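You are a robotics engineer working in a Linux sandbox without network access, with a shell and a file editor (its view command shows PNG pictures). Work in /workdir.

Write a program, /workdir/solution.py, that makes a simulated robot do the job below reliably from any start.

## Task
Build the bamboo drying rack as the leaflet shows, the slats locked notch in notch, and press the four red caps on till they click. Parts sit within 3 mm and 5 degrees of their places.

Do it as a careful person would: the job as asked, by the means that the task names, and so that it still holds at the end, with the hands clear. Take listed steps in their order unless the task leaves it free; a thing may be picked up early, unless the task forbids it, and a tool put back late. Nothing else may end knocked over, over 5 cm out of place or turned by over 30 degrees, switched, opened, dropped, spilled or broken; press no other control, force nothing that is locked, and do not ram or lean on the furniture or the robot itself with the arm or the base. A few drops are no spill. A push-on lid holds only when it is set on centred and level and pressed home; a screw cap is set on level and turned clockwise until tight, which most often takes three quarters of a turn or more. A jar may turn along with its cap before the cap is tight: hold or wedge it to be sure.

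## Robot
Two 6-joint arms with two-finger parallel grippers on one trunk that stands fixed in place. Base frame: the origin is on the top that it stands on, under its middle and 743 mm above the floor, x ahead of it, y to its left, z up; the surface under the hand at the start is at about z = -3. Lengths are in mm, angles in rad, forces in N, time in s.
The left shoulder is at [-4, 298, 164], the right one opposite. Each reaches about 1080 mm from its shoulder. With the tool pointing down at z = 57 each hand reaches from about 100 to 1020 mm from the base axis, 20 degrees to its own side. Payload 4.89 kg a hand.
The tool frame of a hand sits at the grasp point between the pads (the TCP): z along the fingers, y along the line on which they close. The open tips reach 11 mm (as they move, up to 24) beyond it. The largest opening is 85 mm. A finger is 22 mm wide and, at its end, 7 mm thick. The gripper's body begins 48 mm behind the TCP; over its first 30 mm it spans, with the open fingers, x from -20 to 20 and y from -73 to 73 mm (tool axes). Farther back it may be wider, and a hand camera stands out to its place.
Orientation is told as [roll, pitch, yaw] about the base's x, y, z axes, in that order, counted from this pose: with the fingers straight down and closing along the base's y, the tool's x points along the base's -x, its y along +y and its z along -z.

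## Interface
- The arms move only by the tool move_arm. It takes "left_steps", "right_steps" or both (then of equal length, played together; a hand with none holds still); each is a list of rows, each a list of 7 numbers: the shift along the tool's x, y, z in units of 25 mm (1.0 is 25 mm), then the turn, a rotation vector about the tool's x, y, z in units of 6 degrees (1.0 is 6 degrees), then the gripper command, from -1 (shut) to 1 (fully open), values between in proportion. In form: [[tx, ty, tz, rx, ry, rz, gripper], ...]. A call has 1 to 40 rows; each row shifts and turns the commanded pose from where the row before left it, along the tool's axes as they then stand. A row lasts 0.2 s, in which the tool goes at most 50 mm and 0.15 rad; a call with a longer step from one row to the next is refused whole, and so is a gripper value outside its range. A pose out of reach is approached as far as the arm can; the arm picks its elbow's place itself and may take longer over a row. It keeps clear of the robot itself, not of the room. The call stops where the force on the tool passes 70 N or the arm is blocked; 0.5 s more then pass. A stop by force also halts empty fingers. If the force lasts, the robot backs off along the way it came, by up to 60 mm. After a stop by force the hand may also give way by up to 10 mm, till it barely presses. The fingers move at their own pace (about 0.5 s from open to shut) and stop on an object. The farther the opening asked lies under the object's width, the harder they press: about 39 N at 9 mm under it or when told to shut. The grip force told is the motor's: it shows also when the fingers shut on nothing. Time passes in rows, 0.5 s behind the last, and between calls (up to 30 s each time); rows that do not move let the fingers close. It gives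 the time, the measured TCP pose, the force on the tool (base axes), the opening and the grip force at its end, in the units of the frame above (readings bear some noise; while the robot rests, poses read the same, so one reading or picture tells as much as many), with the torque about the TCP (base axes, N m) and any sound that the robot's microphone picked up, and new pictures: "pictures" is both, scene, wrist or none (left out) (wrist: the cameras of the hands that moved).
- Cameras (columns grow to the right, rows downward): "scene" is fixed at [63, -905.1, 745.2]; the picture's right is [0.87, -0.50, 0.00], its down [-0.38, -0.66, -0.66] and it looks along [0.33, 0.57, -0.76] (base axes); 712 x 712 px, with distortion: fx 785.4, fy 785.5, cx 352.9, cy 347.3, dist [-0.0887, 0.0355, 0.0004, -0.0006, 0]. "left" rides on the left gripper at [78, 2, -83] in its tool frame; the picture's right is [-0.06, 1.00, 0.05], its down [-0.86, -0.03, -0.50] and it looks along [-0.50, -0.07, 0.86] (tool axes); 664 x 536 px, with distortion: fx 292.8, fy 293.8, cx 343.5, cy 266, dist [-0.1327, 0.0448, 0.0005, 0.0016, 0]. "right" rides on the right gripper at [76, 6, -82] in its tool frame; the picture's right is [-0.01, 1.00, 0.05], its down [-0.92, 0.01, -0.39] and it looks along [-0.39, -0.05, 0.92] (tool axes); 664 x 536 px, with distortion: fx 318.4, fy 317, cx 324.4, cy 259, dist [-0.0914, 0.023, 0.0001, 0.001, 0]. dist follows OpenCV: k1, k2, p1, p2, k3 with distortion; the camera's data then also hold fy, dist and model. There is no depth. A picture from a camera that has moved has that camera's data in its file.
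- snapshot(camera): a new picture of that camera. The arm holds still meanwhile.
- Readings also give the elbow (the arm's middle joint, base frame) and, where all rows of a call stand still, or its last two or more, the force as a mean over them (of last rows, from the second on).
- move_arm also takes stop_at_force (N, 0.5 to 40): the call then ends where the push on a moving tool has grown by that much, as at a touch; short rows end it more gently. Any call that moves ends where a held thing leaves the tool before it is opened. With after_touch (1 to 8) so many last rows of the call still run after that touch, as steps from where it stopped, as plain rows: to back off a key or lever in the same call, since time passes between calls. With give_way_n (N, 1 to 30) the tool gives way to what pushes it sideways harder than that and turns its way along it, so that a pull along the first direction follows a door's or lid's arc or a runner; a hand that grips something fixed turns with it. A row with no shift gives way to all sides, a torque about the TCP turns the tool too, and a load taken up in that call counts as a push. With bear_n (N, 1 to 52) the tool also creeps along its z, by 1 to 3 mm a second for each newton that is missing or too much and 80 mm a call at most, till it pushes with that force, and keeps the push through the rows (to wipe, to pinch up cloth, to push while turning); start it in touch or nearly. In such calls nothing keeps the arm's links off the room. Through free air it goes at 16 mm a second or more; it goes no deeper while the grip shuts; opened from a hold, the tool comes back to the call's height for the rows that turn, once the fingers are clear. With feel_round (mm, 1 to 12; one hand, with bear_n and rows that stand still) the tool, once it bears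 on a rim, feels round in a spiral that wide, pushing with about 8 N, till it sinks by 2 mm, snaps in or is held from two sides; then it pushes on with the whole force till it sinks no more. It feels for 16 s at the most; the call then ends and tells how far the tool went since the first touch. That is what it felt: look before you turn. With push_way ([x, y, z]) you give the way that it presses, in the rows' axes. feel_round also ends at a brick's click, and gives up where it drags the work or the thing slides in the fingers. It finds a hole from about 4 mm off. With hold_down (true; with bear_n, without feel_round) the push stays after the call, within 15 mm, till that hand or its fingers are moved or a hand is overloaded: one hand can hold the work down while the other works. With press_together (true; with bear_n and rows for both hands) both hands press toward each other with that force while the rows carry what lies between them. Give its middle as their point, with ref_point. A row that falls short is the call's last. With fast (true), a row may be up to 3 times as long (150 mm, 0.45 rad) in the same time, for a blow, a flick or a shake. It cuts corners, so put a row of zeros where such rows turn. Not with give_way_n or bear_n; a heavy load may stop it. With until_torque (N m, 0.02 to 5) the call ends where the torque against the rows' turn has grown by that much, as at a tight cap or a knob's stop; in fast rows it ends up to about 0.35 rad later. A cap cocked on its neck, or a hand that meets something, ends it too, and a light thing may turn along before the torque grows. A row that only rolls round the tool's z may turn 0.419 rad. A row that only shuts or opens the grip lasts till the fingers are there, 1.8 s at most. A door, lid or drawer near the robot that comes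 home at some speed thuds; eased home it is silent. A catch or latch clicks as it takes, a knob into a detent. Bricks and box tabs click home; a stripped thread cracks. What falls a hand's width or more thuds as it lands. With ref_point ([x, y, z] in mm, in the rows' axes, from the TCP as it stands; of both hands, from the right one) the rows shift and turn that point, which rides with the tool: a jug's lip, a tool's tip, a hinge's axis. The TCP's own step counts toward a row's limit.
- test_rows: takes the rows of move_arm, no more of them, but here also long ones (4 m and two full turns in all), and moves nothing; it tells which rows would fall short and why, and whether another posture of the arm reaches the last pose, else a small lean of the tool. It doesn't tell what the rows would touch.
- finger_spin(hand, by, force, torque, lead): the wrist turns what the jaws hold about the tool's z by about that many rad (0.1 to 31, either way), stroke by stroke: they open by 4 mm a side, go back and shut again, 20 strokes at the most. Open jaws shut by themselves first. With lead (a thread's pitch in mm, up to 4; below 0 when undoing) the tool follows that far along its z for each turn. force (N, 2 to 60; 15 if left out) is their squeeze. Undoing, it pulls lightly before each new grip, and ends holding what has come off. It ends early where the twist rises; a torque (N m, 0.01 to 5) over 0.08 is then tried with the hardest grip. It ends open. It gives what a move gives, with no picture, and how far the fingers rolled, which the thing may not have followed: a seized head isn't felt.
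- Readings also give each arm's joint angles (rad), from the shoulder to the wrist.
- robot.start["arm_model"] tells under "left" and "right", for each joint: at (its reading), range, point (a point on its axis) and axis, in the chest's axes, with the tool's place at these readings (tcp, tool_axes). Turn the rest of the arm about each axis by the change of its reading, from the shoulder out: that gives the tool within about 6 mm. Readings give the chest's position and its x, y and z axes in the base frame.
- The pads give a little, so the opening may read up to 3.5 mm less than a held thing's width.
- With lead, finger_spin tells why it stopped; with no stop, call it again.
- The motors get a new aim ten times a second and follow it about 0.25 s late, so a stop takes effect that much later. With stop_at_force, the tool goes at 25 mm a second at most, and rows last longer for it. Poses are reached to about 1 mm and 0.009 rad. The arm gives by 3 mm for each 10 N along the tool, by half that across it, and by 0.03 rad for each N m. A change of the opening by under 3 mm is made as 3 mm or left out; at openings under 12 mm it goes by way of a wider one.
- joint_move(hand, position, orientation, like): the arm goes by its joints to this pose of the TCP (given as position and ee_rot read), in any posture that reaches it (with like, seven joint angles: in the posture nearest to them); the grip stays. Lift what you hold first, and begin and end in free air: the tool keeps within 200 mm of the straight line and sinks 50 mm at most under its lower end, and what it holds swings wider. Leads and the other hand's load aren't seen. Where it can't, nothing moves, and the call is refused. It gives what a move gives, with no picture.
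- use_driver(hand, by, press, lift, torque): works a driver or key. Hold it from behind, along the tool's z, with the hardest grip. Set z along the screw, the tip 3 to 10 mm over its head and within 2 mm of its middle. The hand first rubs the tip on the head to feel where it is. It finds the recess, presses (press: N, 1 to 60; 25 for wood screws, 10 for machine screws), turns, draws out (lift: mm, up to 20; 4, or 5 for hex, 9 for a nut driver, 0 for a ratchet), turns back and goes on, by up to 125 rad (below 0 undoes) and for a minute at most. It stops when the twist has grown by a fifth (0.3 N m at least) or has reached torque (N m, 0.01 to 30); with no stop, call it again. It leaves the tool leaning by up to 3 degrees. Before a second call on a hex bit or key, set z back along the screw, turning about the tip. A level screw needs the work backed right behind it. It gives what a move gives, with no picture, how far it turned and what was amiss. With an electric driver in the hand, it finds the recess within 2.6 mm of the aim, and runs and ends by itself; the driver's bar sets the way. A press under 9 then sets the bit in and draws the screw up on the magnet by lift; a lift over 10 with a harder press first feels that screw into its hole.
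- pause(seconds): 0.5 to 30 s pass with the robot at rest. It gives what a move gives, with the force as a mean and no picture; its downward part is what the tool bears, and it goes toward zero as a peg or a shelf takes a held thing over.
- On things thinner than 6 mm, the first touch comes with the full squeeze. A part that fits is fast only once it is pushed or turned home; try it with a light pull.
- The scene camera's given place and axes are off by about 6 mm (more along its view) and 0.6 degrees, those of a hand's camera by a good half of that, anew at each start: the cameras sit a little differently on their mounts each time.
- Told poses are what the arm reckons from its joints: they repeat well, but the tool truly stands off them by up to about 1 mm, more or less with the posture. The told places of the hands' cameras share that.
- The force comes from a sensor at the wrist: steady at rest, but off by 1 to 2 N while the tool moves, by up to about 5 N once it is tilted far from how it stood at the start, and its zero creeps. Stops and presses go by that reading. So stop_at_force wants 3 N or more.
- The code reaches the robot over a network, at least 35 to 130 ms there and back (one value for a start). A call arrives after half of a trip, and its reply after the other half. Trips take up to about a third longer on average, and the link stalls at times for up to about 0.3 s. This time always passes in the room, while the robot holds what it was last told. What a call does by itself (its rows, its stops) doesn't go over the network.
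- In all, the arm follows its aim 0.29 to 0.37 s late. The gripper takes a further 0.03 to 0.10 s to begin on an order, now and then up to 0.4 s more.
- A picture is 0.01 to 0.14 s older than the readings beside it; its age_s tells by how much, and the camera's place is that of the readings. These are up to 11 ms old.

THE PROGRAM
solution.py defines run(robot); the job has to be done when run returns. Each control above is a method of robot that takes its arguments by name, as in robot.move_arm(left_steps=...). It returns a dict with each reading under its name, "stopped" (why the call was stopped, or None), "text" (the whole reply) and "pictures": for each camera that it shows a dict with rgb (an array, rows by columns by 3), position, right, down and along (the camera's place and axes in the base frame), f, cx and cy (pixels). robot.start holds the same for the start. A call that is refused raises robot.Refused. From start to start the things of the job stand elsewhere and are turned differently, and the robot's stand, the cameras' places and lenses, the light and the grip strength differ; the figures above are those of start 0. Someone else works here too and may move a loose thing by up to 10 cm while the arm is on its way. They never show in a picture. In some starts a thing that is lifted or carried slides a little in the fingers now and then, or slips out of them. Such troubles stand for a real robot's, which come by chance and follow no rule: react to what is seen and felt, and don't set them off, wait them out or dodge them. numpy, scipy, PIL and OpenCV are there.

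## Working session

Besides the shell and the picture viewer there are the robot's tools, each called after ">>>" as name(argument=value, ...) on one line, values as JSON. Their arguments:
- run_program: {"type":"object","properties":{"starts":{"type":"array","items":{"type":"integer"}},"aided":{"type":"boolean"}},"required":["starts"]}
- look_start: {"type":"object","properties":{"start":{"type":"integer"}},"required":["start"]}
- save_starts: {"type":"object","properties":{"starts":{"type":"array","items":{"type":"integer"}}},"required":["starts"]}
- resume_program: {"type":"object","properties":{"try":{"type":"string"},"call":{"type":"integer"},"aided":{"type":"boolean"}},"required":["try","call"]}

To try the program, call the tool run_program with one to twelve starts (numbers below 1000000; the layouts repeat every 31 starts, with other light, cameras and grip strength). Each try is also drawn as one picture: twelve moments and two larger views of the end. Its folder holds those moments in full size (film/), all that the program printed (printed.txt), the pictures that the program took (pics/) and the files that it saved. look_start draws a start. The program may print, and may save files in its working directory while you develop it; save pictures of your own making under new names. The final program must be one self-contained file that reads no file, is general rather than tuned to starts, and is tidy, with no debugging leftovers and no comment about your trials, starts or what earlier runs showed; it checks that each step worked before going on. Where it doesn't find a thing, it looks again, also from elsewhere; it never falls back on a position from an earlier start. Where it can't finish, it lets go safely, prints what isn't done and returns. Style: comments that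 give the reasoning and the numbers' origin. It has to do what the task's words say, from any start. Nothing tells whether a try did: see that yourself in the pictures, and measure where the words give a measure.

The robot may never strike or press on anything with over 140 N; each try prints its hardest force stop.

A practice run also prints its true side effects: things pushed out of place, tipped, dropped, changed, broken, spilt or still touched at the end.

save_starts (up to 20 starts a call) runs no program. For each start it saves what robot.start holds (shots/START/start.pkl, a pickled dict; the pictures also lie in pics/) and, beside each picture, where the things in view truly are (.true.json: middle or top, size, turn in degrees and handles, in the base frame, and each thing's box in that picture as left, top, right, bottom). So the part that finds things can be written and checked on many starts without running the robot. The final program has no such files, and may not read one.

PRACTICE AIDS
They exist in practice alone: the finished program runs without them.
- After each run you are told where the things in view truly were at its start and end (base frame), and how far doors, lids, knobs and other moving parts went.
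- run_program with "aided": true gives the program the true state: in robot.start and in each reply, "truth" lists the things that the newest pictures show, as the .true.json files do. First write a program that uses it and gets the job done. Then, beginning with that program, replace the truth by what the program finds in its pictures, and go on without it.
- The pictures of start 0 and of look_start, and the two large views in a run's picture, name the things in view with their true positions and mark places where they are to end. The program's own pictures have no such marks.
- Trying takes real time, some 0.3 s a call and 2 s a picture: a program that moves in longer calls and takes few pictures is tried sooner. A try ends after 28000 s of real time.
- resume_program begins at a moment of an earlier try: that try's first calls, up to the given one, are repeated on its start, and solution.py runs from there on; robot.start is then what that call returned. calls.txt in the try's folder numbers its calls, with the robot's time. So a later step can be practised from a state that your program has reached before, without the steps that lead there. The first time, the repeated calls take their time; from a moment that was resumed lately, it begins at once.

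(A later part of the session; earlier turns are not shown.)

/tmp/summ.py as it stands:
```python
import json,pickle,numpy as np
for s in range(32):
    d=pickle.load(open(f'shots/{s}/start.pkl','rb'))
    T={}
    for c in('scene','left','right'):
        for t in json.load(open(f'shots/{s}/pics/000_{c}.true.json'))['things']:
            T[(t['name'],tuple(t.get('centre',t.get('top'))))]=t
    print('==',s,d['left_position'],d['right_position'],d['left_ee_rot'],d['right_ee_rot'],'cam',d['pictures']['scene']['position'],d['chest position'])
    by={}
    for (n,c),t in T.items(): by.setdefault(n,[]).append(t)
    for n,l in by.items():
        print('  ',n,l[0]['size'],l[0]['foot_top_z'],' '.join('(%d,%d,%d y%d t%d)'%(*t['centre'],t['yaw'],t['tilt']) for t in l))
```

View /workdir/v/m.png

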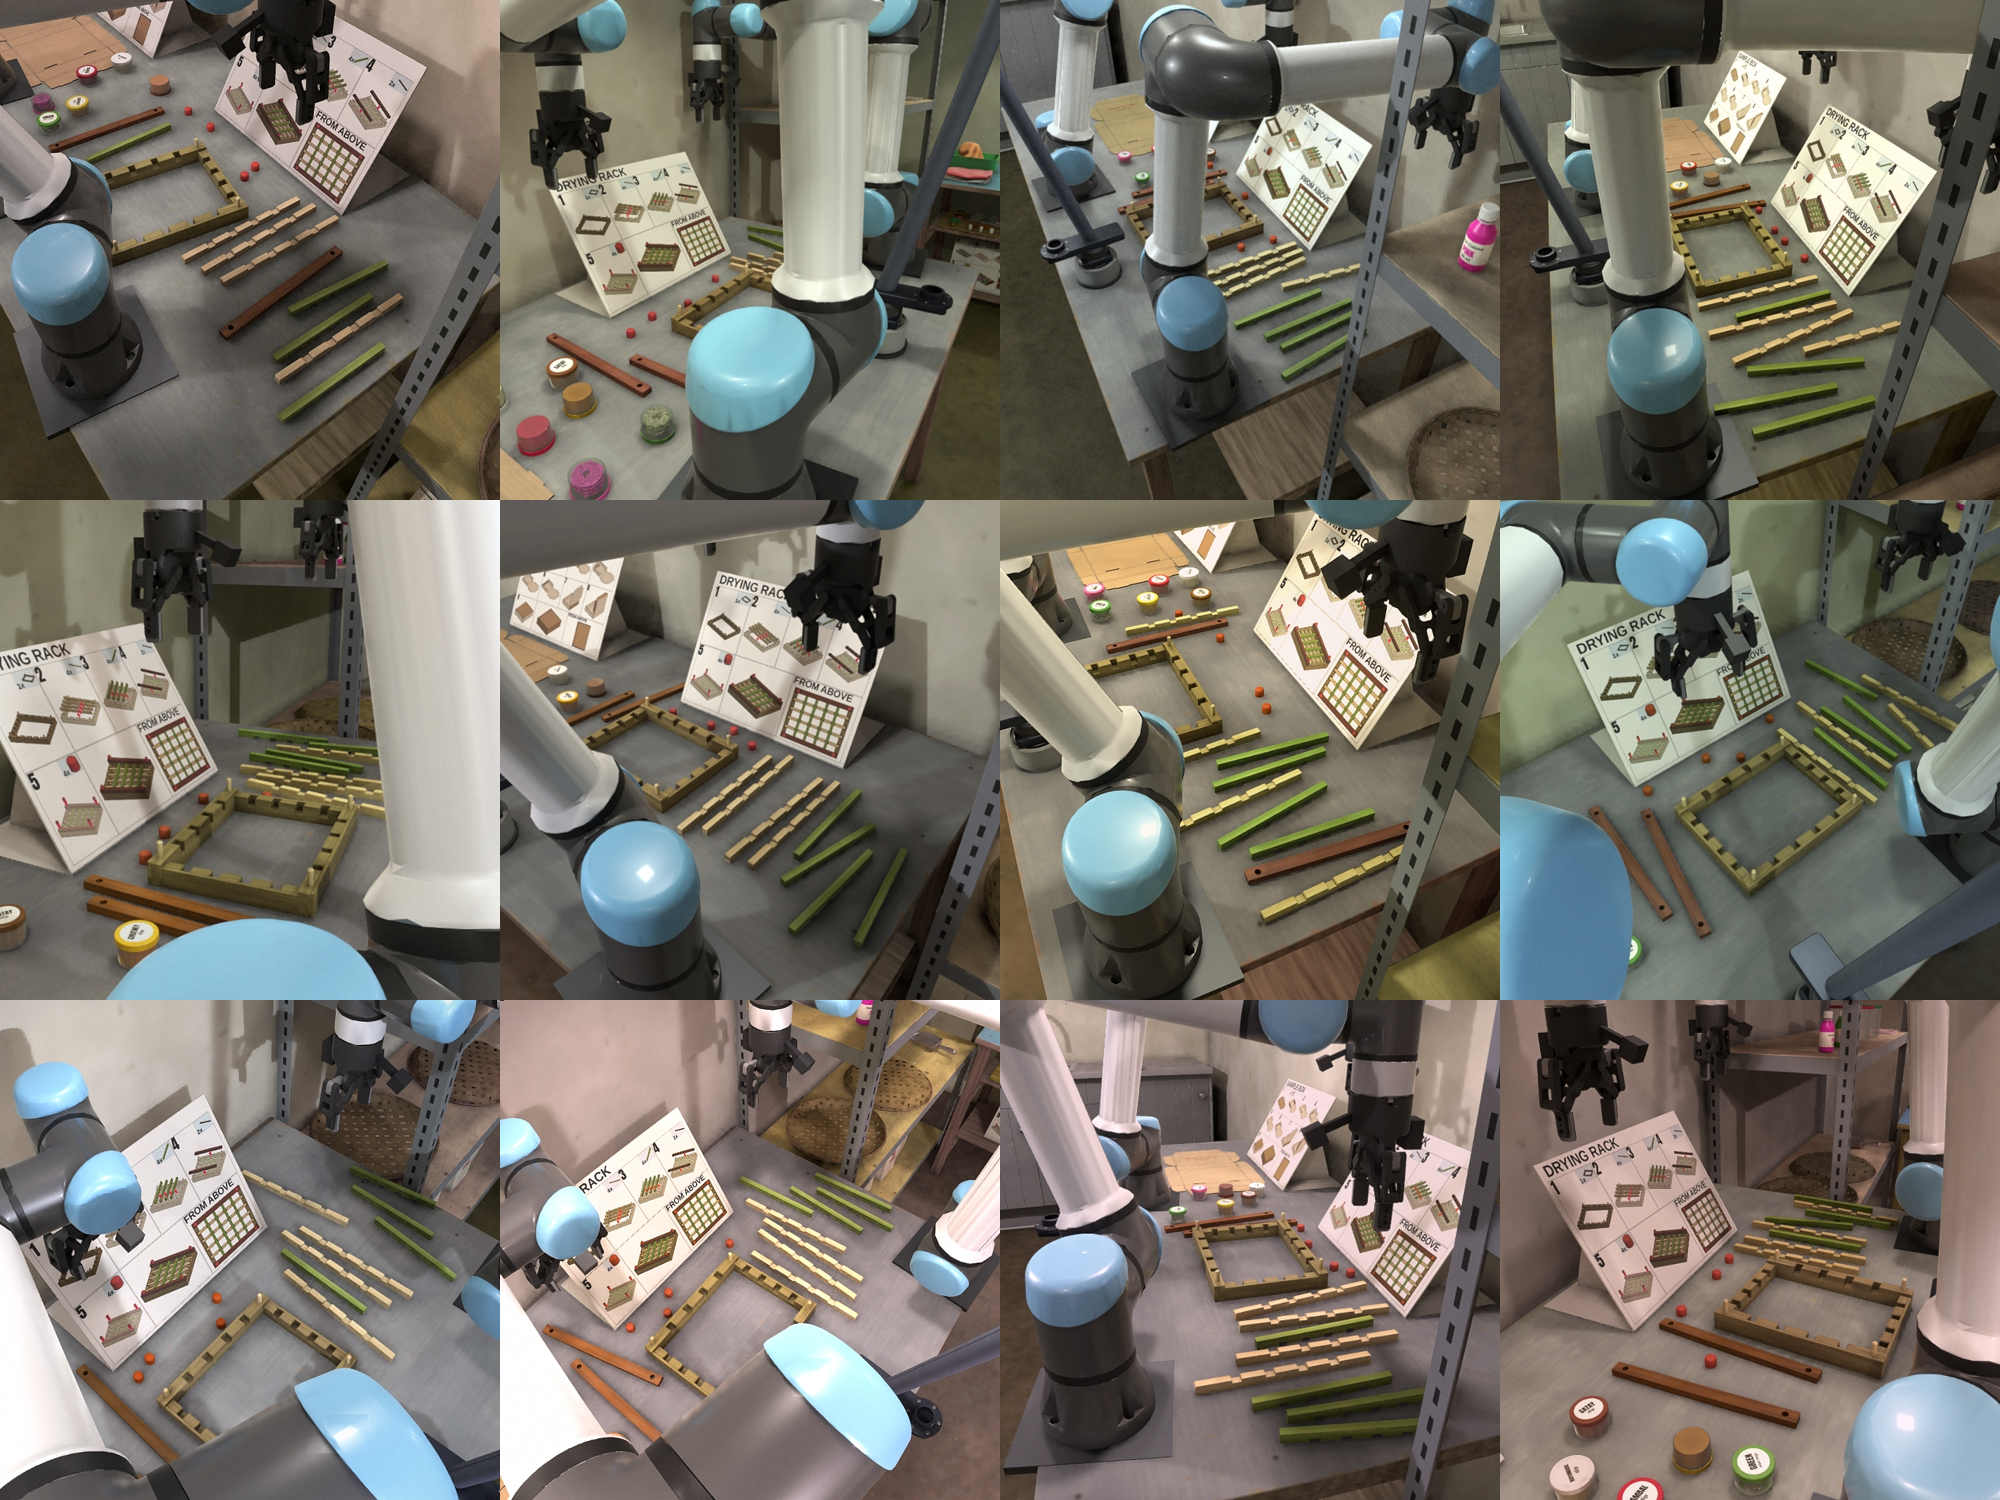

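```bash
cd /workdir; python3 /tmp/summ.py | sed -n '120,400p' | sed 's/ t0)/)/g' | cut -c1-170 | grep -v "^==.*xx" | awk '/^==/{print $1,$2,$3,$4,$5,$6,$7,$8; next}{print}'
```

```text
   peg cap [19.0, 19.0, 17.0] [-4.0, 13.0] (500,9,5 y91) (520,-169,5 y-149) (496,71,5 y-72) (510,-111,5 y95)
   leaflet [420.0, 193.0, 265.0] [-4.0, 261.0] (637,-74,129 y-84)
== 17 [474.8, 9.8, 260.3] [408.5, -384.8, 293.0]
   rack frame [267.0, 209.0, 53.0] [-7.0, 46.0] (227,35,19 y-86)
   long slat [256.0, 11.0, 15.0] [-7.0, 8.0] (450,-456,0 y14) (318,-204,0 y5) (288,305,0 y9) (425,-278,0 y10)
   short slat [199.0, 11.0, 15.0] [-7.0, 8.0] (264,-340,0 y10) (387,-368,0 y16) (472,-401,0 y9) (318,-130,0 y22)
   top rail [267.0, 19.0, 11.0] [-7.0, 4.0] (358,-235,-2 y-177) (288,233,-2 y-8)
   peg cap [17.0, 17.0, 15.0] [-7.0, 8.0] (385,158,0 y110) (418,134,0 y83) (424,-26,0 y91) (441,14,0 y76)
   leaflet [420.0, 193.0, 265.0] [-7.0, 258.0] (581,12,125 y-82)
== 18 [514.1, 225.4, 279.1] [658.8, -308.2, 272.2]
   rack frame [295.0, 232.0, 59.0] [-6.0, 53.0] (334,44,24 y-89)
   long slat [283.0, 13.0, 17.0] [-6.0, 11.0] (401,-343,2 y2) (254,-184,2 y1) (379,-225,2 y-1) (253,-269,2 y1)
   short slat [220.0, 13.0, 17.0] [-6.0, 11.0] (348,-304,2 y4) (332,-140,2 y0) (392,-392,2 y0) (309,-466,2 y5)
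   top rail [295.0, 21.0, 13.0] [-6.0, 7.0] (394,295,0 y7) (354,236,0 y0)
   peg cap [19.0, 19.0, 17.0] [-6.0, 11.0] (488,-22,2 y6) (496,144,2 y74) (494,185,2 y66) (487,19,2 y68)
   satay [49.0, 49.0, 28.0] [-6.0, 22.0] (453,364,8 y-74)
== 19 [540.5, 151.1, 294.5] [430.2, -360.0, 321.3]
   rack frame [277.0, 218.0, 55.0] [-6.0, 50.0] (297,16,22 y-84)
   long slat [266.0, 12.0, 16.0] [-6.0, 10.0] (296,-187,2 y10) (369,-222,2 y7) (355,-270,2 y12) (372,-304,2 y9)
   short slat [207.0, 12.0, 16.0] [-6.0, 10.0] (343,-346,2 y5) (383,-375,2 y4) (493,-397,2 y10) (417,-492,2 y13)
   top rail [277.0, 20.0, 12.0] [-6.0, 6.0] (238,258,0 y-2) (299,193,0 y6)
   peg cap [18.0, 18.0, 16.0] [-6.0, 10.0] (434,-14,2 y141) (466,-141,2 y161) (425,131,2 y-163) (461,57,2 y101)
   leaflet [420.0, 193.0, 265.0] [-6.0, 260.0] (599,-9,127 y-81)
== 20 [549.5, 427.9, 322.5] [549.2, -114.1, 298.2]
   rack frame [267.0, 209.0, 53.0] [-9.0, 44.0] (336,126,18 y-75)
   long slat [256.0, 11.0, 15.0] [-9.0, 6.0] (350,-50,-1 y13) (280,-121,-1 y5) (305,-178,-1 y9) (444,-205,-1 y6)
   short slat [199.0, 11.0, 15.0] [-9.0, 6.0] (356,-249,-1 y9) (281,-302,-1 y15) (479,-295,-1 y20) (331,-377,-1 y16)
   top rail [267.0, 19.0, 11.0] [-9.0, 3.0] (389,362,-3 y14) (371,321,-3 y13)
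   peg cap [17.0, 17.0, 15.0] [-9.0, 6.0] (457,203,-1 y34) (483,177,-1 y108) (489,129,-1 y119) (497,28,-1 y72)
   leaflet [420.0, 193.0, 265.0] [-9.0, 256.0] (622,70,124 y-81)
== 21 [544.1, 136.8, 317.2] [687.6, -320.1, 272.8]
   rack frame [268.0, 211.0, 54.0] [-4.0, 50.0] (249,23,23 y-159)
   long slat [257.0, 11.0, 15.0] [-4.0, 11.0] (303,-155,4 y13) (329,-318,4 y6) (363,-228,4 y10) (380,-345,4 y8)
   short slat [200.0, 11.0, 15.0] [-4.0, 11.0] (394,-183,4 y12) (321,-267,4 y9) (488,-377,4 y20) (385,-445,4 y13)
   top rail [268.0, 19.0, 11.0] [-4.0, 8.0] (330,277,2 y4) (184,232,2 y3)
   peg cap [17.0, 17.0, 15.0] [-4.0, 11.0] (289,194,4 y17) (351,198,4 y-40) (416,77,4 y95) (491,-81,4 y110)
   leaflet [420.0, 193.0, 265.0] [-4.0, 261.0] (621,22,129 y-81)
== 22 [636.8, 273.2, 265.7] [595.6, -294.1, 288.9]
   rack frame [266.0, 209.0, 53.0] [-6.0, 48.0] (309,57,21 y-92)
   long slat [256.0, 11.0, 15.0] [-6.0, 10.0] (394,-293,2 y-177) (270,-448,2 y-6) (345,-407,2 y3) (389,-265,2 y2)
   short slat [199.0, 11.0, 15.0] [-6.0, 10.0] (317,-136,2 y-171) (351,-362,2 y2) (316,-223,2 y-2) (392,-176,2 y-170)
   top rail [266.0, 19.0, 11.0] [-6.0, 6.0] (277,328,0 y3) (387,261,0 y170)
   peg cap [17.0, 17.0, 15.0] [-6.0, 10.0] (510,63,2 y134) (456,173,2 y-98) (485,85,2 y18) (465,-32,2 y105)
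   satay [50.0, 50.0, 32.0] [-6.0, 27.0] (472,391,11 y-98)
== 23 [475.3, -0.6, 256.9] [335.2, -741.4, 328.1]
   rack frame [267.0, 210.0, 53.0] [-9.0, 44.0] (305,-59,17 y-80)
   long slat [257.0, 11.0, 15.0] [-9.0, 6.0] (338,-232,-2 y1) (396,-279,-2 y9) (212,-529,-2 y14) (413,-363,-2 y0)
   short slat [200.0, 11.0, 15.0] [-9.0, 6.0] (345,125,-2 y-179) (392,-464,-2 y2) (422,-548,-2 y-172) (324,-321,-2 y5)
   top rail [267.0, 19.0, 11.0] [-9.0, 2.0] (218,172,-4 y15) (297,-435,-4 y2)
   peg cap [17.0, 17.0, 15.0] [-9.0, 6.0] (469,79,-2 y79) (489,-92,-2 y86) (471,-142,-2 y87) (458,-12,-2 y46)
   pink food colour bottle [38.0, 38.0, 98.0] [348.0, 446.0] (517,-751,397 y-85)
== 24 [500.3, 253.6, 332.7] [510.2, -234.8, 331.4]
   rack frame [290.0, 228.0, 58.0] [-7.0, 51.0] (221,81,22 y-85)
   long slat [279.0, 12.0, 17.0] [-7.0, 10.0] (275,-118,1 y9) (289,-160,1 y7) (248,-198,1 y5) (327,-248,1 y9)
   short slat [217.0, 12.0, 17.0] [-7.0, 10.0] (248,-292,1 y11) (293,-319,1 y10) (288,338,1 y-177) (239,292,1 y4)
   top rail [290.0, 21.0, 12.0] [-7.0, 5.0] (363,-406,-1 y-179) (347,-347,-1 y-170)
   peg cap [19.0, 19.0, 17.0] [-7.0, 10.0] (409,172,1 y111) (393,98,1 y141) (381,-29,1 y152) (395,19,1 y-31)
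   leaflet [420.0, 193.0, 265.0] [-7.0, 258.0] (543,38,126 y-85)
== 25 [616.0, 306.0, 292.8] [567.1, -262.7, 241.6]
   rack frame [263.0, 207.0, 53.0] [-6.0, 47.0] (285,32,21 y-94)
   long slat [253.0, 11.0, 15.0] [-6.0, 9.0] (354,-149,2 y-4) (345,-208,2 y1) (369,-246,2 y4) (325,220,2 y-177)
   short slat [196.0, 11.0, 15.0] [-6.0, 9.0] (401,-322,2 y5) (308,-369,2 y-10) (388,-426,2 y-4) (350,-490,2 y178)
   top rail [263.0, 19.0, 11.0] [-6.0, 6.0] (301,264,0 y1) (369,-291,0 y-173)
   peg cap [17.0, 17.0, 15.0] [-6.0, 9.0] (432,166,2 y65) (348,297,2 y-123) (431,46,2 y128) (414,-37,2 y-12)
   leaflet [420.0, 193.0, 265.0] [-6.0, 260.0] (612,-22,127 y-88)
== 26 [541.8, 146.5, 295.0] [598.2, -333.2, 327.4]
   rack frame [301.0, 237.0, 60.0] [-3.0, 58.0] (320,7,27 y-92)
   long slat [289.0, 13.0, 17.0] [-3.0, 15.0] (321,-169,6 y-2) (266,-225,6 y175) (275,-276,6 y-5) (210,-320,6 y-3)
   short slat [225.0, 13.0, 17.0] [-3.0, 15.0] (223,-356,6 y-1) (294,-407,6 y-7) (361,-453,6 y-1) (254,-492,6 y-2)
   top rail [301.0, 22.0, 13.0] [-3.0, 10.0] (364,250,4 y-4) (382,202,4 y0)
   peg cap [19.0, 19.0, 17.0] [-3.0, 15.0] (486,105,6 y143) (479,20,6 y94) (442,-255,6 y174) (464,-76,6 y-174)
   leaflet [420.0, 193.0, 265.0] [-3.0, 263.0] (595,-64,130 y-95)
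== 27 [512.6, 228.0, 256.1] [510.5, -233.2, 296.7]
   rack frame [294.0, 231.0, 59.0] [-10.0, 49.0] (322,91,20 y-84)
   long slat [282.0, 13.0, 17.0] [-10.0, 7.0] (389,-80,-1 y10) (331,-149,-1 y8) (406,-176,-1 y10) (462,-199,-1 y13)
   short slat [219.0, 13.0, 17.0] [-10.0, 7.0] (391,-265,-1 y9) (401,-294,-1 y10) (377,-343,-1 y17) (424,-388,-1 y5)
   top rail [294.0, 21.0, 13.0] [-10.0, 3.0] (376,338,-4 y9) (325,286,-4 y7)
   peg cap [19.0, 19.0, 17.0] [-10.0, 7.0] (457,158,-1 y-87) (492,-25,-1 y154) (482,81,-1 y87) (484,46,-1 y114)
   leaflet [420.0, 193.0, 265.0] [-10.0, 255.0] (627,85,123 y-82)
== 28 [557.4, 64.3, 323.6] [525.8, -465.2, 257.7]
   rack frame [299.0, 235.0, 60.0] [-6.0, 54.0] (304,-41,24 y-96)
   long slat [287.0, 13.0, 17.0] [-6.0, 11.0] (305,-222,3 y-3) (323,-276,3 y-9) (299,-303,3 y171) (312,-354,3 y-6)
   short slat [223.0, 13.0, 17.0] [-6.0, 11.0] (298,-395,3 y-10) (286,-444,3 y-6) (276,-496,3 y-5) (236,-557,3 y-12)
   top rail [299.0, 21.0, 13.0] [-6.0, 7.0] (387,221,1 y-7) (424,148,1 y-10)
   peg cap [19.0, 19.0, 17.0] [-6.0, 11.0] (462,22,3 y86) (466,99,3 y-44) (450,-140,3 y43) (474,-11,3 y-170)
   leaflet [420.0, 193.0, 265.0] [-6.0, 260.0] (601,-133,127 y-97)
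== 29 [554.5, 85.9, 256.6] [416.9, -375.4, 313.2]
   rack frame [260.0, 204.0, 52.0] [-1.0, 51.0] (285,-24,25 y-81)
   long slat [250.0, 11.0, 15.0] [-1.0, 14.0] (411,-175,6 y14) (427,-247,6 y-1) (394,-277,6 y-3) (320,-358,6 y12)
   short slat [194.0, 11.0, 15.0] [-1.0, 14.0] (385,-385,6 y4) (442,-415,6 y8) (432,-481,6 y17) (339,-544,6 y-162)
   top rail [260.0, 19.0, 11.0] [-1.0, 10.0] (185,184,4 y12) (328,179,4 y14)
   peg cap [17.0, 17.0, 15.0] [-1.0, 14.0] (433,96,6 y53) (491,11,6 y105) (472,86,6 y52) (571,-344,6 y33)
   leaflet [420.0, 193.0, 265.0] [-1.0, 264.0] (631,-35,131 y-80)
== 30 [553.3, 93.6, 327.2] [466.3, -311.3, 302.7]
   rack frame [299.0, 235.0, 60.0] [-4.0, 55.0] (301,36,25 y-177)
   long slat [287.0, 13.0, 17.0] [-4.0, 13.0] (330,-130,4 y-2) (364,-171,4 y-6) (342,-222,4 y-3) (360,-260,4 y-6)
   short slat [223.0, 13.0, 17.0] [-4.0, 13.0] (266,-291,4 y-3) (365,-355,4 y2) (312,-400,4 y5) (388,-459,4 y-10)
   top rail [299.0, 21.0, 13.0] [-4.0, 8.0] (381,289,2 y-5) (245,248,2 y-2)
   peg cap [19.0, 19.0, 17.0] [-4.0, 13.0] (514,141,4 y-153) (457,-102,4 y50) (479,11,4 y103) (496,-39,4 y-154)
   leaflet [420.0, 193.0, 265.0] [-4.0, 261.0] (635,-34,128 y-96)
== 31 [561.0, -3.5, 340.7] [151.1, -784.8, 317.4]
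   rack frame [268.0, 210.0, 54.0] [-3.0, 51.0] (280,-171,24 y-2)
   long slat [257.0, 11.0, 15.0] [-3.0, 12.0] (385,-307,5 y6) (403,-341,5 y9) (422,-383,5 y-174) (411,-581,5 y-174)
   short slat [200.0, 11.0, 15.0] [-3.0, 12.0] (355,-639,5 y7) (462,-501,5 y1) (396,-554,5 y6) (292,28,5 y8)
   top rail [268.0, 19.0, 11.0] [-3.0, 9.0] (269,101,3 y3) (379,-460,3 y12)
   peg cap [17.0, 17.0, 15.0] [-3.0, 12.0] (468,-6,5 y154) (451,73,5 y-23) (489,-167,5 y97) (456,-182,5 y-144)
   leaflet [420.0, 193.0, 265.0] [-3.0, 262.0] (631,-142,130 y-82)
```

```bash
cd /workdir; python3 -c "
from PIL import Image
W=Image.new('RGB',(1500,1000))
W.paste(Image.open(f'shots/4/pics/000_scene.png').crop((0,160,600,560+40)).resize((1500,1100),Image.LANCZOS),(0,0))
W.save('v/m.png')"
```

```text
(no output)
```

View /workdir/v/m.png

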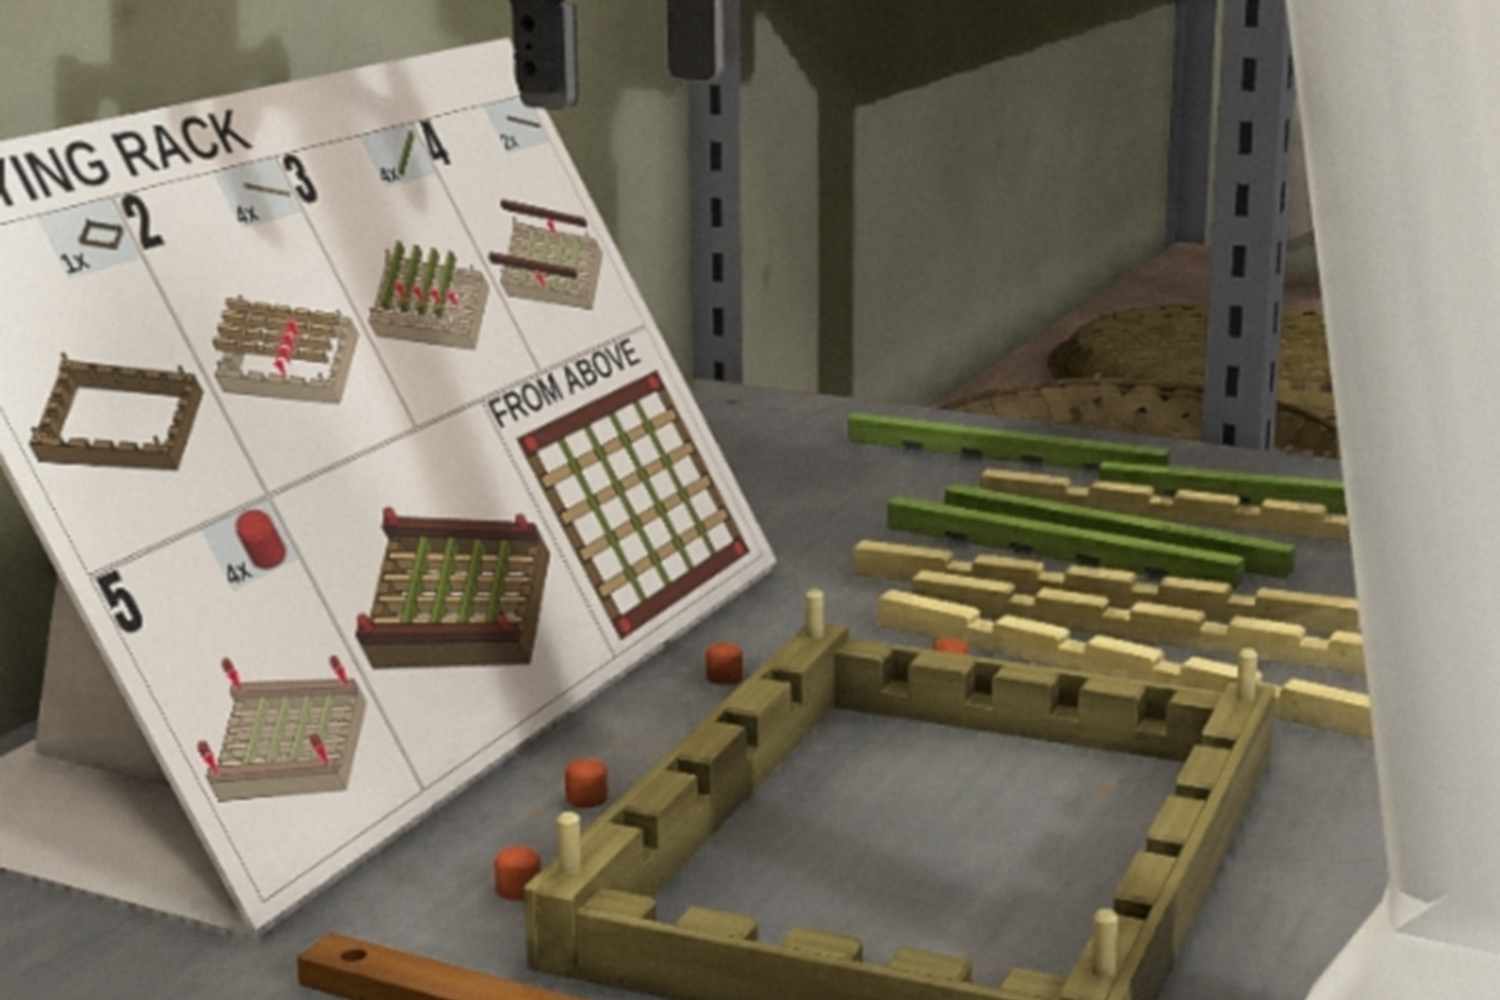

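```bash
cd /workdir; python3 - <<'E'
import pickle,numpy as np
np.set_printoptions(precision=2,suppress=True,linewidth=200)
from scipy.spatial.transform import Rotation as Ro
R0=np.diag([-1.,1,-1])
for s in range(0,32,2):
    d=pickle.load(open(f'shots/{s}/start.pkl','rb'))
    o=[]
    for h in('left','right'):
        R=Ro.from_euler('xyz',d[h+'_ee_rot']).as_matrix()@R0;p=np.array(d[h+'_position']);c=d['pictures'][h]
        o+=[(R.T@(c['position']-p)).round(),R.T@c['along'],c['f'],c['rgb'].shape[:2],c['dist'][0]]
    print(s,*o)
E
mkdir -p dev; cat > solution.py <<'E'
import numpy as np, pickle, time
from scipy.spatial.transform import Rotation as Ro
R0=np.diag([-1.,1,-1])
def rot(r,p,y): return Ro.from_euler('xyz',[r,p,y]).as_matrix()@R0
class B:
    def __init__(s,robot):
        s.r=robot; s.last=robot.start; s.g={'left':1,'right':1}; s.log=[]
    def pose(s,h):
        return np.array(s.last[h+'_position'],float), rot(*s.last[h+'_ee_rot'])
    def rows(s,h,p,R,step=40):
        p0,Ra=s.pose(h); rv=Ro.from_matrix(Ra.T@R).as_rotvec()
        n=int(max(1,np.ceil(np.linalg.norm(p-p0)/step),np.ceil(np.linalg.norm(rv)/0.14)))
        out=[];Rc=Ra
        for i in range(n):
            out.append([*(Rc.T@(p-p0)/n/25),*(rv/n/np.radians(6)),s.g[h]]); Rc=Rc@Ro.from_rotvec(rv/n).as_matrix()
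        return [[float(x) for x in r] for r in out]
    def go(s,h,p,R,**k):
        p=np.array(p,float)
        s.last=s.r.move_arm(**{h+'_steps':s.rows(h,p,R)},**k)
        q,Q=s.pose(h)
        print(h,'to',p.round(1),'err',(q-p).round(2),Ro.from_matrix(Q@R.T).as_rotvec().round(4),s.last['stopped'],s.last['t'],s.last[h+'_force'],s.last[h+'_gripper_width'])
        s.log.append(s.last)
        return s.last
def run(robot):
    b=B(robot)
    T=robot.start['truth']; print(T if not isinstance(T,list) else T[0])
    fr=[t for t in T if t['name']=='rack frame'][0]
    c=np.array(fr['centre']); yaw=np.radians(fr['yaw'])
    b.go('left',[300,420,380],rot(0,0,0))
    print(b.last['text'])
    for dx,dy,z,pitch,y in [(0,0,330,0,0),(150,0,300,0.4,0),(60,0,160,0.35,0),(0,0,120,0,0),(0,0,120,0,1.57),(0,0,120,0,0),(0,0,120,0,-1.57),(0,0,120,0,0),(100,-60,80,0,0),(100,60,80,0,0),(-60,60,80,0,0),(-60,-60,80,0,0),(170,-80,80,0.2,0),(170,-170,60,0.0,0),(100,-170,60,0.0,0),(50,-290,50,0.0,0),(100,-380,60,0.0,0)]:
        b.go('right',[c[0]+dx,c[1]+dy,z],rot(0,pitch,y),pictures='wrist')
    print(b.last['text'])
    pickle.dump(b.log,open('log.pkl','wb'))
E
```

```text
0 [ 78.   2. -83.] [-0.5  -0.07  0.86] 292.8 (536, 664) -0.1327 [ 76.   6. -81.] [-0.4  -0.05  0.92] 318.4 (536, 664) -0.0914
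2 [ 79.  -0. -81.] [-0.43  0.01  0.9 ] 351.1 (536, 664) -0.1572 [ 74.   4. -80.] [-0.49 -0.01  0.87] 308.9 (536, 664) -0.1568
4 [ 80.   3. -84.] [-0.37 -0.05  0.93] 351.2 (536, 664) -0.0868 [ 74.  -4. -80.] [-0.44  0.04  0.9 ] 366.8 (536, 664) -0.1494
6 [ 82.   6. -84.] [-0.46 -0.06  0.89] 367.2 (536, 664) -0.1018 [ 85.   3. -85.] [-0.41  0.04  0.91] 324.3 (536, 664) -0.1319
8 [ 79.   3. -80.] [-0.44 -0.03  0.9 ] 341.0 (536, 664) -0.1538 [ 80.  -5. -85.] [-0.38 -0.05  0.92] 321.4 (536, 664) -0.152
10 [ 80.  -0. -82.] [-0.49  0.    0.87] 362.2 (536, 664) -0.1022 [ 75.  -1. -80.] [-0.43  0.05  0.9 ] 369.2 (536, 664) -0.1464
12 [ 78.   3. -83.] [-0.48 -0.03  0.88] 353.2 (536, 664) -0.1005 [ 80.   7. -79.] [-0.44 -0.01  0.9 ] 332.5 (536, 664) -0.102
14 [ 79.  -3. -82.] [-0.5  -0.    0.86] 327.5 (536, 664) -0.1296 [ 81.  -5. -82.] [-0.51 -0.02  0.86] 298.2 (536, 664) -0.0837
16 [ 86.   4. -85.] [-0.46 -0.05  0.88] 292.1 (536, 664) -0.1567 [ 74.   5. -79.] [-0.48 -0.04  0.88] 326.8 (536, 664) -0.0819
18 [ 78.   6. -83.] [-0.49  0.06  0.87] 353.8 (536, 664) -0.113 [ 84.   5. -84.] [-0.43  0.06  0.9 ] 347.6 (536, 664) -0.1369
20 [ 78.  -0. -82.] [-0.44 -0.07  0.9 ] 335.3 (536, 664) -0.1344 [ 78.   1. -84.] [-0.42 -0.04  0.91] 315.9 (536, 664) -0.1054
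22 [ 79.   3. -82.] [-0.49  0.07  0.87] 309.2 (536, 664) -0.1499 [ 79.   3. -83.] [-0.46  0.04  0.89] 337.8 (536, 664) -0.1338
24 [ 82.   2. -82.] [-0.5   0.01  0.86] 375.4 (536, 664) -0.1453 [ 81.  -2. -83.] [-0.38  0.01  0.93] 344.3 (536, 664) -0.1533
26 [ 74.  -4. -80.] [-0.41  0.07  0.91] 306.1 (536, 664) -0.1319 [ 76.  -4. -81.] [-0.41  0.06  0.91] 400.7 (536, 664) -0.128
28 [ 79.  -3. -80.] [-0.45 -0.02  0.89] 376.5 (536, 664) -0.1482 [ 78.  -2. -78.] [-0.42  0.03  0.91] 359.9 (536, 664) -0.1387
30 [ 79.  -2. -82.] [-0.51 -0.01  0.86] 295.4 (536, 664) -0.1352 [ 75.  -2. -82.] [-0.47 -0.06  0.88] 372.0 (536, 664) -0.1266
```

>>> run_program(starts=[0], aided=true)

```text
start 0: the program ran to its end; ended at 38 s after 18 calls; force stops 0; side effects: none; picture: runs/003_start0/film.png
truly, at the start (base frame, mm): rack frame middle [280.0, -171.0, 24.0], turned -2.0 degrees; long slat middle [385.0, -307.0, 5.0], turned 6.0 degrees; short slat middle [355.0, -639.0, 5.0], turned 7.0 degrees; long slat middle [403.0, -341.0, 5.0], turned 9.0 degrees; short slat middle [462.0, -501.0, 5.0], turned 1.0 degrees; long slat middle [422.0, -383.0, 5.0], turned -174.0 degrees; short slat middle [396.0, -554.0, 5.0], turned 6.0 degrees; long slat middle [411.0, -581.0, 5.0], turned -174.0 degrees; short slat middle [292.0, 28.0, 5.0], turned 8.0 degrees; top rail middle [269.0, 101.0, 3.0], turned 3.0 degrees; top rail middle [379.0, -460.0, 3.0], turned 12.0 degrees; peg cap middle [468.0, -6.0, 5.0], turned 154.0 degrees; peg cap middle [451.0, 73.0, 5.0], turned -23.0 degrees; peg cap middle [489.0, -167.0, 5.0], turned 97.0 degrees; peg cap middle [456.0, -182.0, 5.0], turned -144.0 degrees; leaflet middle [631.0, -142.0, 130.0], turned -82.0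 degrees
truly, at the end (base frame, mm): rack frame middle [280.0, -171.0, 24.0], turned -2.0 degrees; long slat middle [385.0, -307.0, 5.0], turned 6.0 degrees; short slat middle [355.0, -639.0, 5.0], turned 7.0 degrees; long slat middle [403.0, -341.0, 5.0], turned 9.0 degrees; short slat middle [462.0, -501.0, 5.0], turned 1.0 degrees; long slat middle [422.0, -383.0, 5.0], turned -174.0 degrees; short slat middle [396.0, -554.0, 5.0], turned 6.0 degrees; long slat middle [411.0, -581.0, 5.0], turned -174.0 degrees; short slat middle [292.0, 28.0, 5.0], turned 8.0 degrees; top rail middle [269.0, 101.0, 3.0], turned 3.0 degrees; top rail middle [379.0, -460.0, 3.0], turned 12.0 degrees; peg cap middle [468.0, -6.0, 5.0], turned 154.0 degrees; peg cap middle [451.0, 73.0, 5.0], turned -23.0 degrees; peg cap middle [489.0, -167.0, 5.0], turned 97.0 degrees; peg cap middle [456.0, -182.0, 5.0], turned -144.0 degrees; sambal middle [293.0, 318.0, 12.0], turned -119.0 degrees
.  330.] err [-0.2 -0.2 -0.2] [-0.002 -0.     0.001] None 5.6 [-0.2, -0.3, 0.0] 85.1
right to [ 430. -171.  300.] err [0.7 0.3 0.5] [0.0064 0.005  0.0023] None 7.1 [0.3, 0.9, -0.9] 85.1
right to [ 340. -171.  160.] err [ 0.7 -0.2 -0.7] [-0.0038 -0.005  -0.0036] None 8.8 [0.5, 0.8, -0.1] 85.1
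right to [ 280. -171.  120.] err [ 0.3 -0.4 -0.2] [ 0.002  0.002 -0.005] None 10.1 [0.3, -0.6, 0.0] 85.1
right to [ 280. -171.  120.] err [ 0.3 -0.3  0.3] [ 0.002 -0.003  0.009] None 13.2 [0.4, -0.3, 0.5] 85.1
right to [ 280. -171.  120.] err [ 0.5 -0.4  0.2] [-0.007 -0.002 -0.004] None 16.3 [0.0, -0.1, 0.1] 85.1
right to [ 280. -171.  120.] err [ 0.  -0.2 -0.3] [-0.002  0.    -0.005] None 19.5 [-0.1, 0.0, 0.1] 85.1
right to [ 280. -171.  120.] err [-0.2 -0.2  0. ] [0.004 0.    0.004] None 22.6 [0.0, -0.2, 0.3] 85.1
right to [ 380. -231.   80.] err [-0.1 -0.2  0.4] [0.005 0.002 0.002] None 24.1 [-0.5, 0.5, -0.2] 85.1
right to [ 380. -111.   80.] err [ 0.  -0.1 -1. ] [-0.005  0.002  0.002] None 25.6 [-0.2, 0.0, 0.0] 85.1
right to [ 220. -111.   80.] err [-0.1  0.1 -0.6] [-0.002 -0.004 -0.007] None 27.3 [0.0, -0.4, 0.1] 85.1
right to [ 220. -231.   80.] err [ 0.5  1.4 -0.6] [0.007 0.    0.002] None 28.8 [-0.3, 0.3, 0.3] 85.1
right to [ 450. -251.   80.] err [ 0.  -0.3 -0.1] [-0.0049  0.001  -0.003 ] None 31.6 [-0.4, 0.0, -0.7] 85.1
right to [ 450. -341.   60.] err [ 0.3 -0.7  0.5] [0.003 0.002 0.002] None 33.8 [-0.3, 0.4, 0.8] 85.1
right to [ 380. -341.   60.] err [ 0.2  0.6 -0.5] [ 0.    -0.009  0.   ] None 35.0 [0.1, -0.2, -0.1] 85.1
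right to [ 330. -461.   50.] err [-0.2 -0.2  0.4] [0.004 0.007 0.002] None 36.5 [-0.3, 0.5, 0.3] 85.1
right to [ 380. -551.   60.] err [ 0.1 -0.2  0.2] [-0.     0.002  0.003] None 37.8 [0.0, -0.1, 0.2] 85.1
t: 37.8
left_position: [299.2, 419.5, 379.9]
left_ee_rot: [0.0, 0.0, 0.0]
left_force: [0.0, -0.1, 0.2]
left_ft_torque: [0.0, -0.01, 0.01]
left_gripper_width: 85.1
left_grasp_force: 0.2
left_joint angles: [-0.592, -0.693, 0.0, 1.923, 1.23, 1.571, -0.592]
left_elbow: [-160.9, 262.9, 491.0]
right_position: [380.1, -551.2, 60.2]
right_ee_rot: [0.0, 0.002, 0.003]
right_force: [0.0, -0.1, 0.2]
right_ft_torque: [-0.01, 0.0, -0.01]
right_gripper_width: 85.1
right_grasp_force: 0.0
right_joint angles: [-0.785, -0.122, 0.0, 2.501, 2.379, 1.573, -0.789]
right_elbow: [27.9, -379.0, 586.0]
right joints allow a turn about the tool's z of: [3.84, -2.269]
chest position: [-0.0, 0.1, 163.9]
chest axes: [[1.0, 0.0, 0.0], [0.0, 1.0, 0.0], [0.0, 0.0, 1.0]]
```

```bash
cd /workdir; ls runs/003_start0 runs/003_start0/pics; head -c 2500 runs/003_start0/printed.txt; head -5 runs/003_start0/calls.txt | cut -c1-300
cat > dev/mont.py <<'E'
import sys
from PIL import Image, ImageDraw
def mont(files,out,cols=3,scale=1.0):
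    ims=[Image.open(f).convert('RGB') if isinstance(f,str) else Image.fromarray(f) for f in files]
    w,h=int(max(i.width for i in ims)*scale),int(max(i.height for i in ims)*scale)
    W=Image.new('RGB',(cols*w,(len(ims)+cols-1)//cols*h))
    for k,i in enumerate(ims):
        i=i.resize((int(i.width*scale),int(i.height*scale)),Image.LANCZOS)
        if isinstance(files[k],str): ImageDraw.Draw(i).text((3,3),'/'.join(files[k].split('/')[-3:]),fill=(255,255,0))
        W.paste(i,(k%cols*w,k//cols*h))
    W.save(out)
if __name__=='__main__':
    mont(sys.argv[3:],'/workdir/v/m.png',int(sys.argv[1]),float(sys.argv[2]))
E
python3 dev/mont.py 3 1 $(ls runs/003_start0/pics/*right.png | sed -n '2,4p;10,18p')
```

```text
runs/003_start0:
calls.txt
film
film.png
log.pkl
pics
printed.txt
solution.py

runs/003_start0/pics:
000_left.json
000_left.png
000_right.json
000_right.png
000_scene.json
000_scene.png
002_right.json
002_right.png
004_right.json
004_right.png
005_right.json
005_right.png
006_right.json
006_right.png
007_right.json
007_right.png
009_right.json
009_right.png
010_right.json
010_right.png
012_right.json
012_right.png
013_right.json
013_right.png
014_right.json
014_right.png
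016_right.json
016_right.png
017_right.json
017_right.png
018_right.json
018_right.png
020_right.json
020_right.png
021_right.json
021_right.png
022_right.json
022_right.png
023_right.json
023_right.png
{'name': 'rack frame', 'centre': [280.0, -171.0, 24.0], 'size': [268.0, 210.0, 54.0], 'yaw': -2.0, 'tilt': 0, 'foot_top_z': [-3.0, 51.0]}
left to [300. 420. 380.] err [-1.2 -0.6 -0.3] [-0.004 -0.003 -0.   ] None 3.3 [-0.3, -0.1, 0.5] 85.1
t: 3.3
left_position: [298.8, 419.4, 379.7]
left_ee_rot: [-0.004, -0.003, 0.0]
left_force: [-0.3, -0.1, 0.5]
left_ft_torque: [0.02, -0.05, 0.01]
left_gripper_width: 85.1
left_grasp_force: 0.2
left_joint angles: [-0.599, -0.696, 0.0, 1.925, 1.229, 1.566, -0.597]
left_elbow: [-161.1, 261.0, 490.0]
right_position: [400.0, -393.5, 334.3]
right_ee_rot: [-0.002, 0.004, 0.002]
right_force: [0.2, 0.1, 0.1]
right_ft_torque: [-0.02, 0.03, -0.01]
right_gripper_width: 85.1
right_grasp_force: 0.0
right_joint angles: [-0.325, -0.429, 0.0, 1.934, 1.503, 1.573, -0.326]
right_elbow: [-105.0, -357.0, 551.0]
left joints allow a turn about the tool's z of: [2.443, -3.665]
chest position: [-0.0, 0.1, 163.9]
chest axes: [[1.0, 0.0, 0.0], [0.0, 1.0, 0.0], [0.0, 0.0, 1.0]]
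right to [ 280. -171.  330.] err [-0.2 -0.2 -0.2] [-0.002 -0.     0.001] None 5.6 [-0.2, -0.3, 0.0] 85.1
right to [ 430. -171.  300.] err [0.7 0.3 0.5] [0.0064 0.005  0.0023] None 7.1 [0.3, 0.9, -0.9] 85.1
right to [ 340. -171.  160.] err [ 0.7 -0.2 -0.7] [-0.0038 -0.005  -0.0036] None 8.8 [0.5, 0.8, -0.1] 85.1
right to [ 280. -171.  120.] err [ 0.3 -0.4 -0.2] [ 0.002  0.002 -0.005] None 10.1 [0.3, -0.6, 0.0] 85.1
right to [ 280. -171.  120.] err [ 0.3 -0.3  0.3] [ 0.002 -0.003  0.009] None 13.2 [0.4, -0.3, 0.5] 85.1
right to [ 280. -171.  120.] err [ 0.5 -0.4  0.2] [-0.007 -0.002 -0.004] None 16.3 [0.0, -0.1, 0.1] 85.1
right to [ 280. -171.  120.] err [ 0.  -0.2 -0.3] [-0.002  0.    -0.005] None 19.5 [-0.1, 0.0, 0.1] 85.1
right to [ 280. -171.  120.] err [-0.2 -0.2  0. ] [0.004 0.    0.004] None 22.6 [0.0, -0.2, 0.3] 85.1
right to [ 380. -231.   80.] err [-0.1 -0.2  0.4] [0.005 0.002 0.002] None 24.1 [-0.5, 0.5, -0.2] 85.1
right to [ 380. -111.   80.] err [ 0.  -0.1 -1. ] [-0.005  0.002  0.002] None 25.6 [-0.2, 0.0, 0.0] 85.1
right to [ 220. -111.   80.] err [-0.1  0.1 -0.6] [-0.002 -0.004 -0.007] None 27.3 [0.0, -0.4, 0.1] 85.1
right to [ 220. -231.   80.] err [ 0.5  1.4 -0.6] [0.007 0.    0.002] None 28.8 [-0.3, 0.3, 0.3] 85.1
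right to [ 450. -251.   80.] err [ 0.  -0.3 -0.1] [-0.0049  0.001  -0.003 ] None 31.6 [-0.4, 0.0, -0.7] 85.1
right to [ 450. -341.   60.] err [ 0.3 -0.7  0.5] [0.003 0.002 0.002] None 33.8 [-0.3, 0.4, 0.8] 85.1
right to [ 380. -341.   60.] err [ 0.2  1 3.3 s move_arm
2 5.6 s move_arm
3 7.1 s move_arm
4 8.8 s move_arm
5 10.1 s move_arm
```

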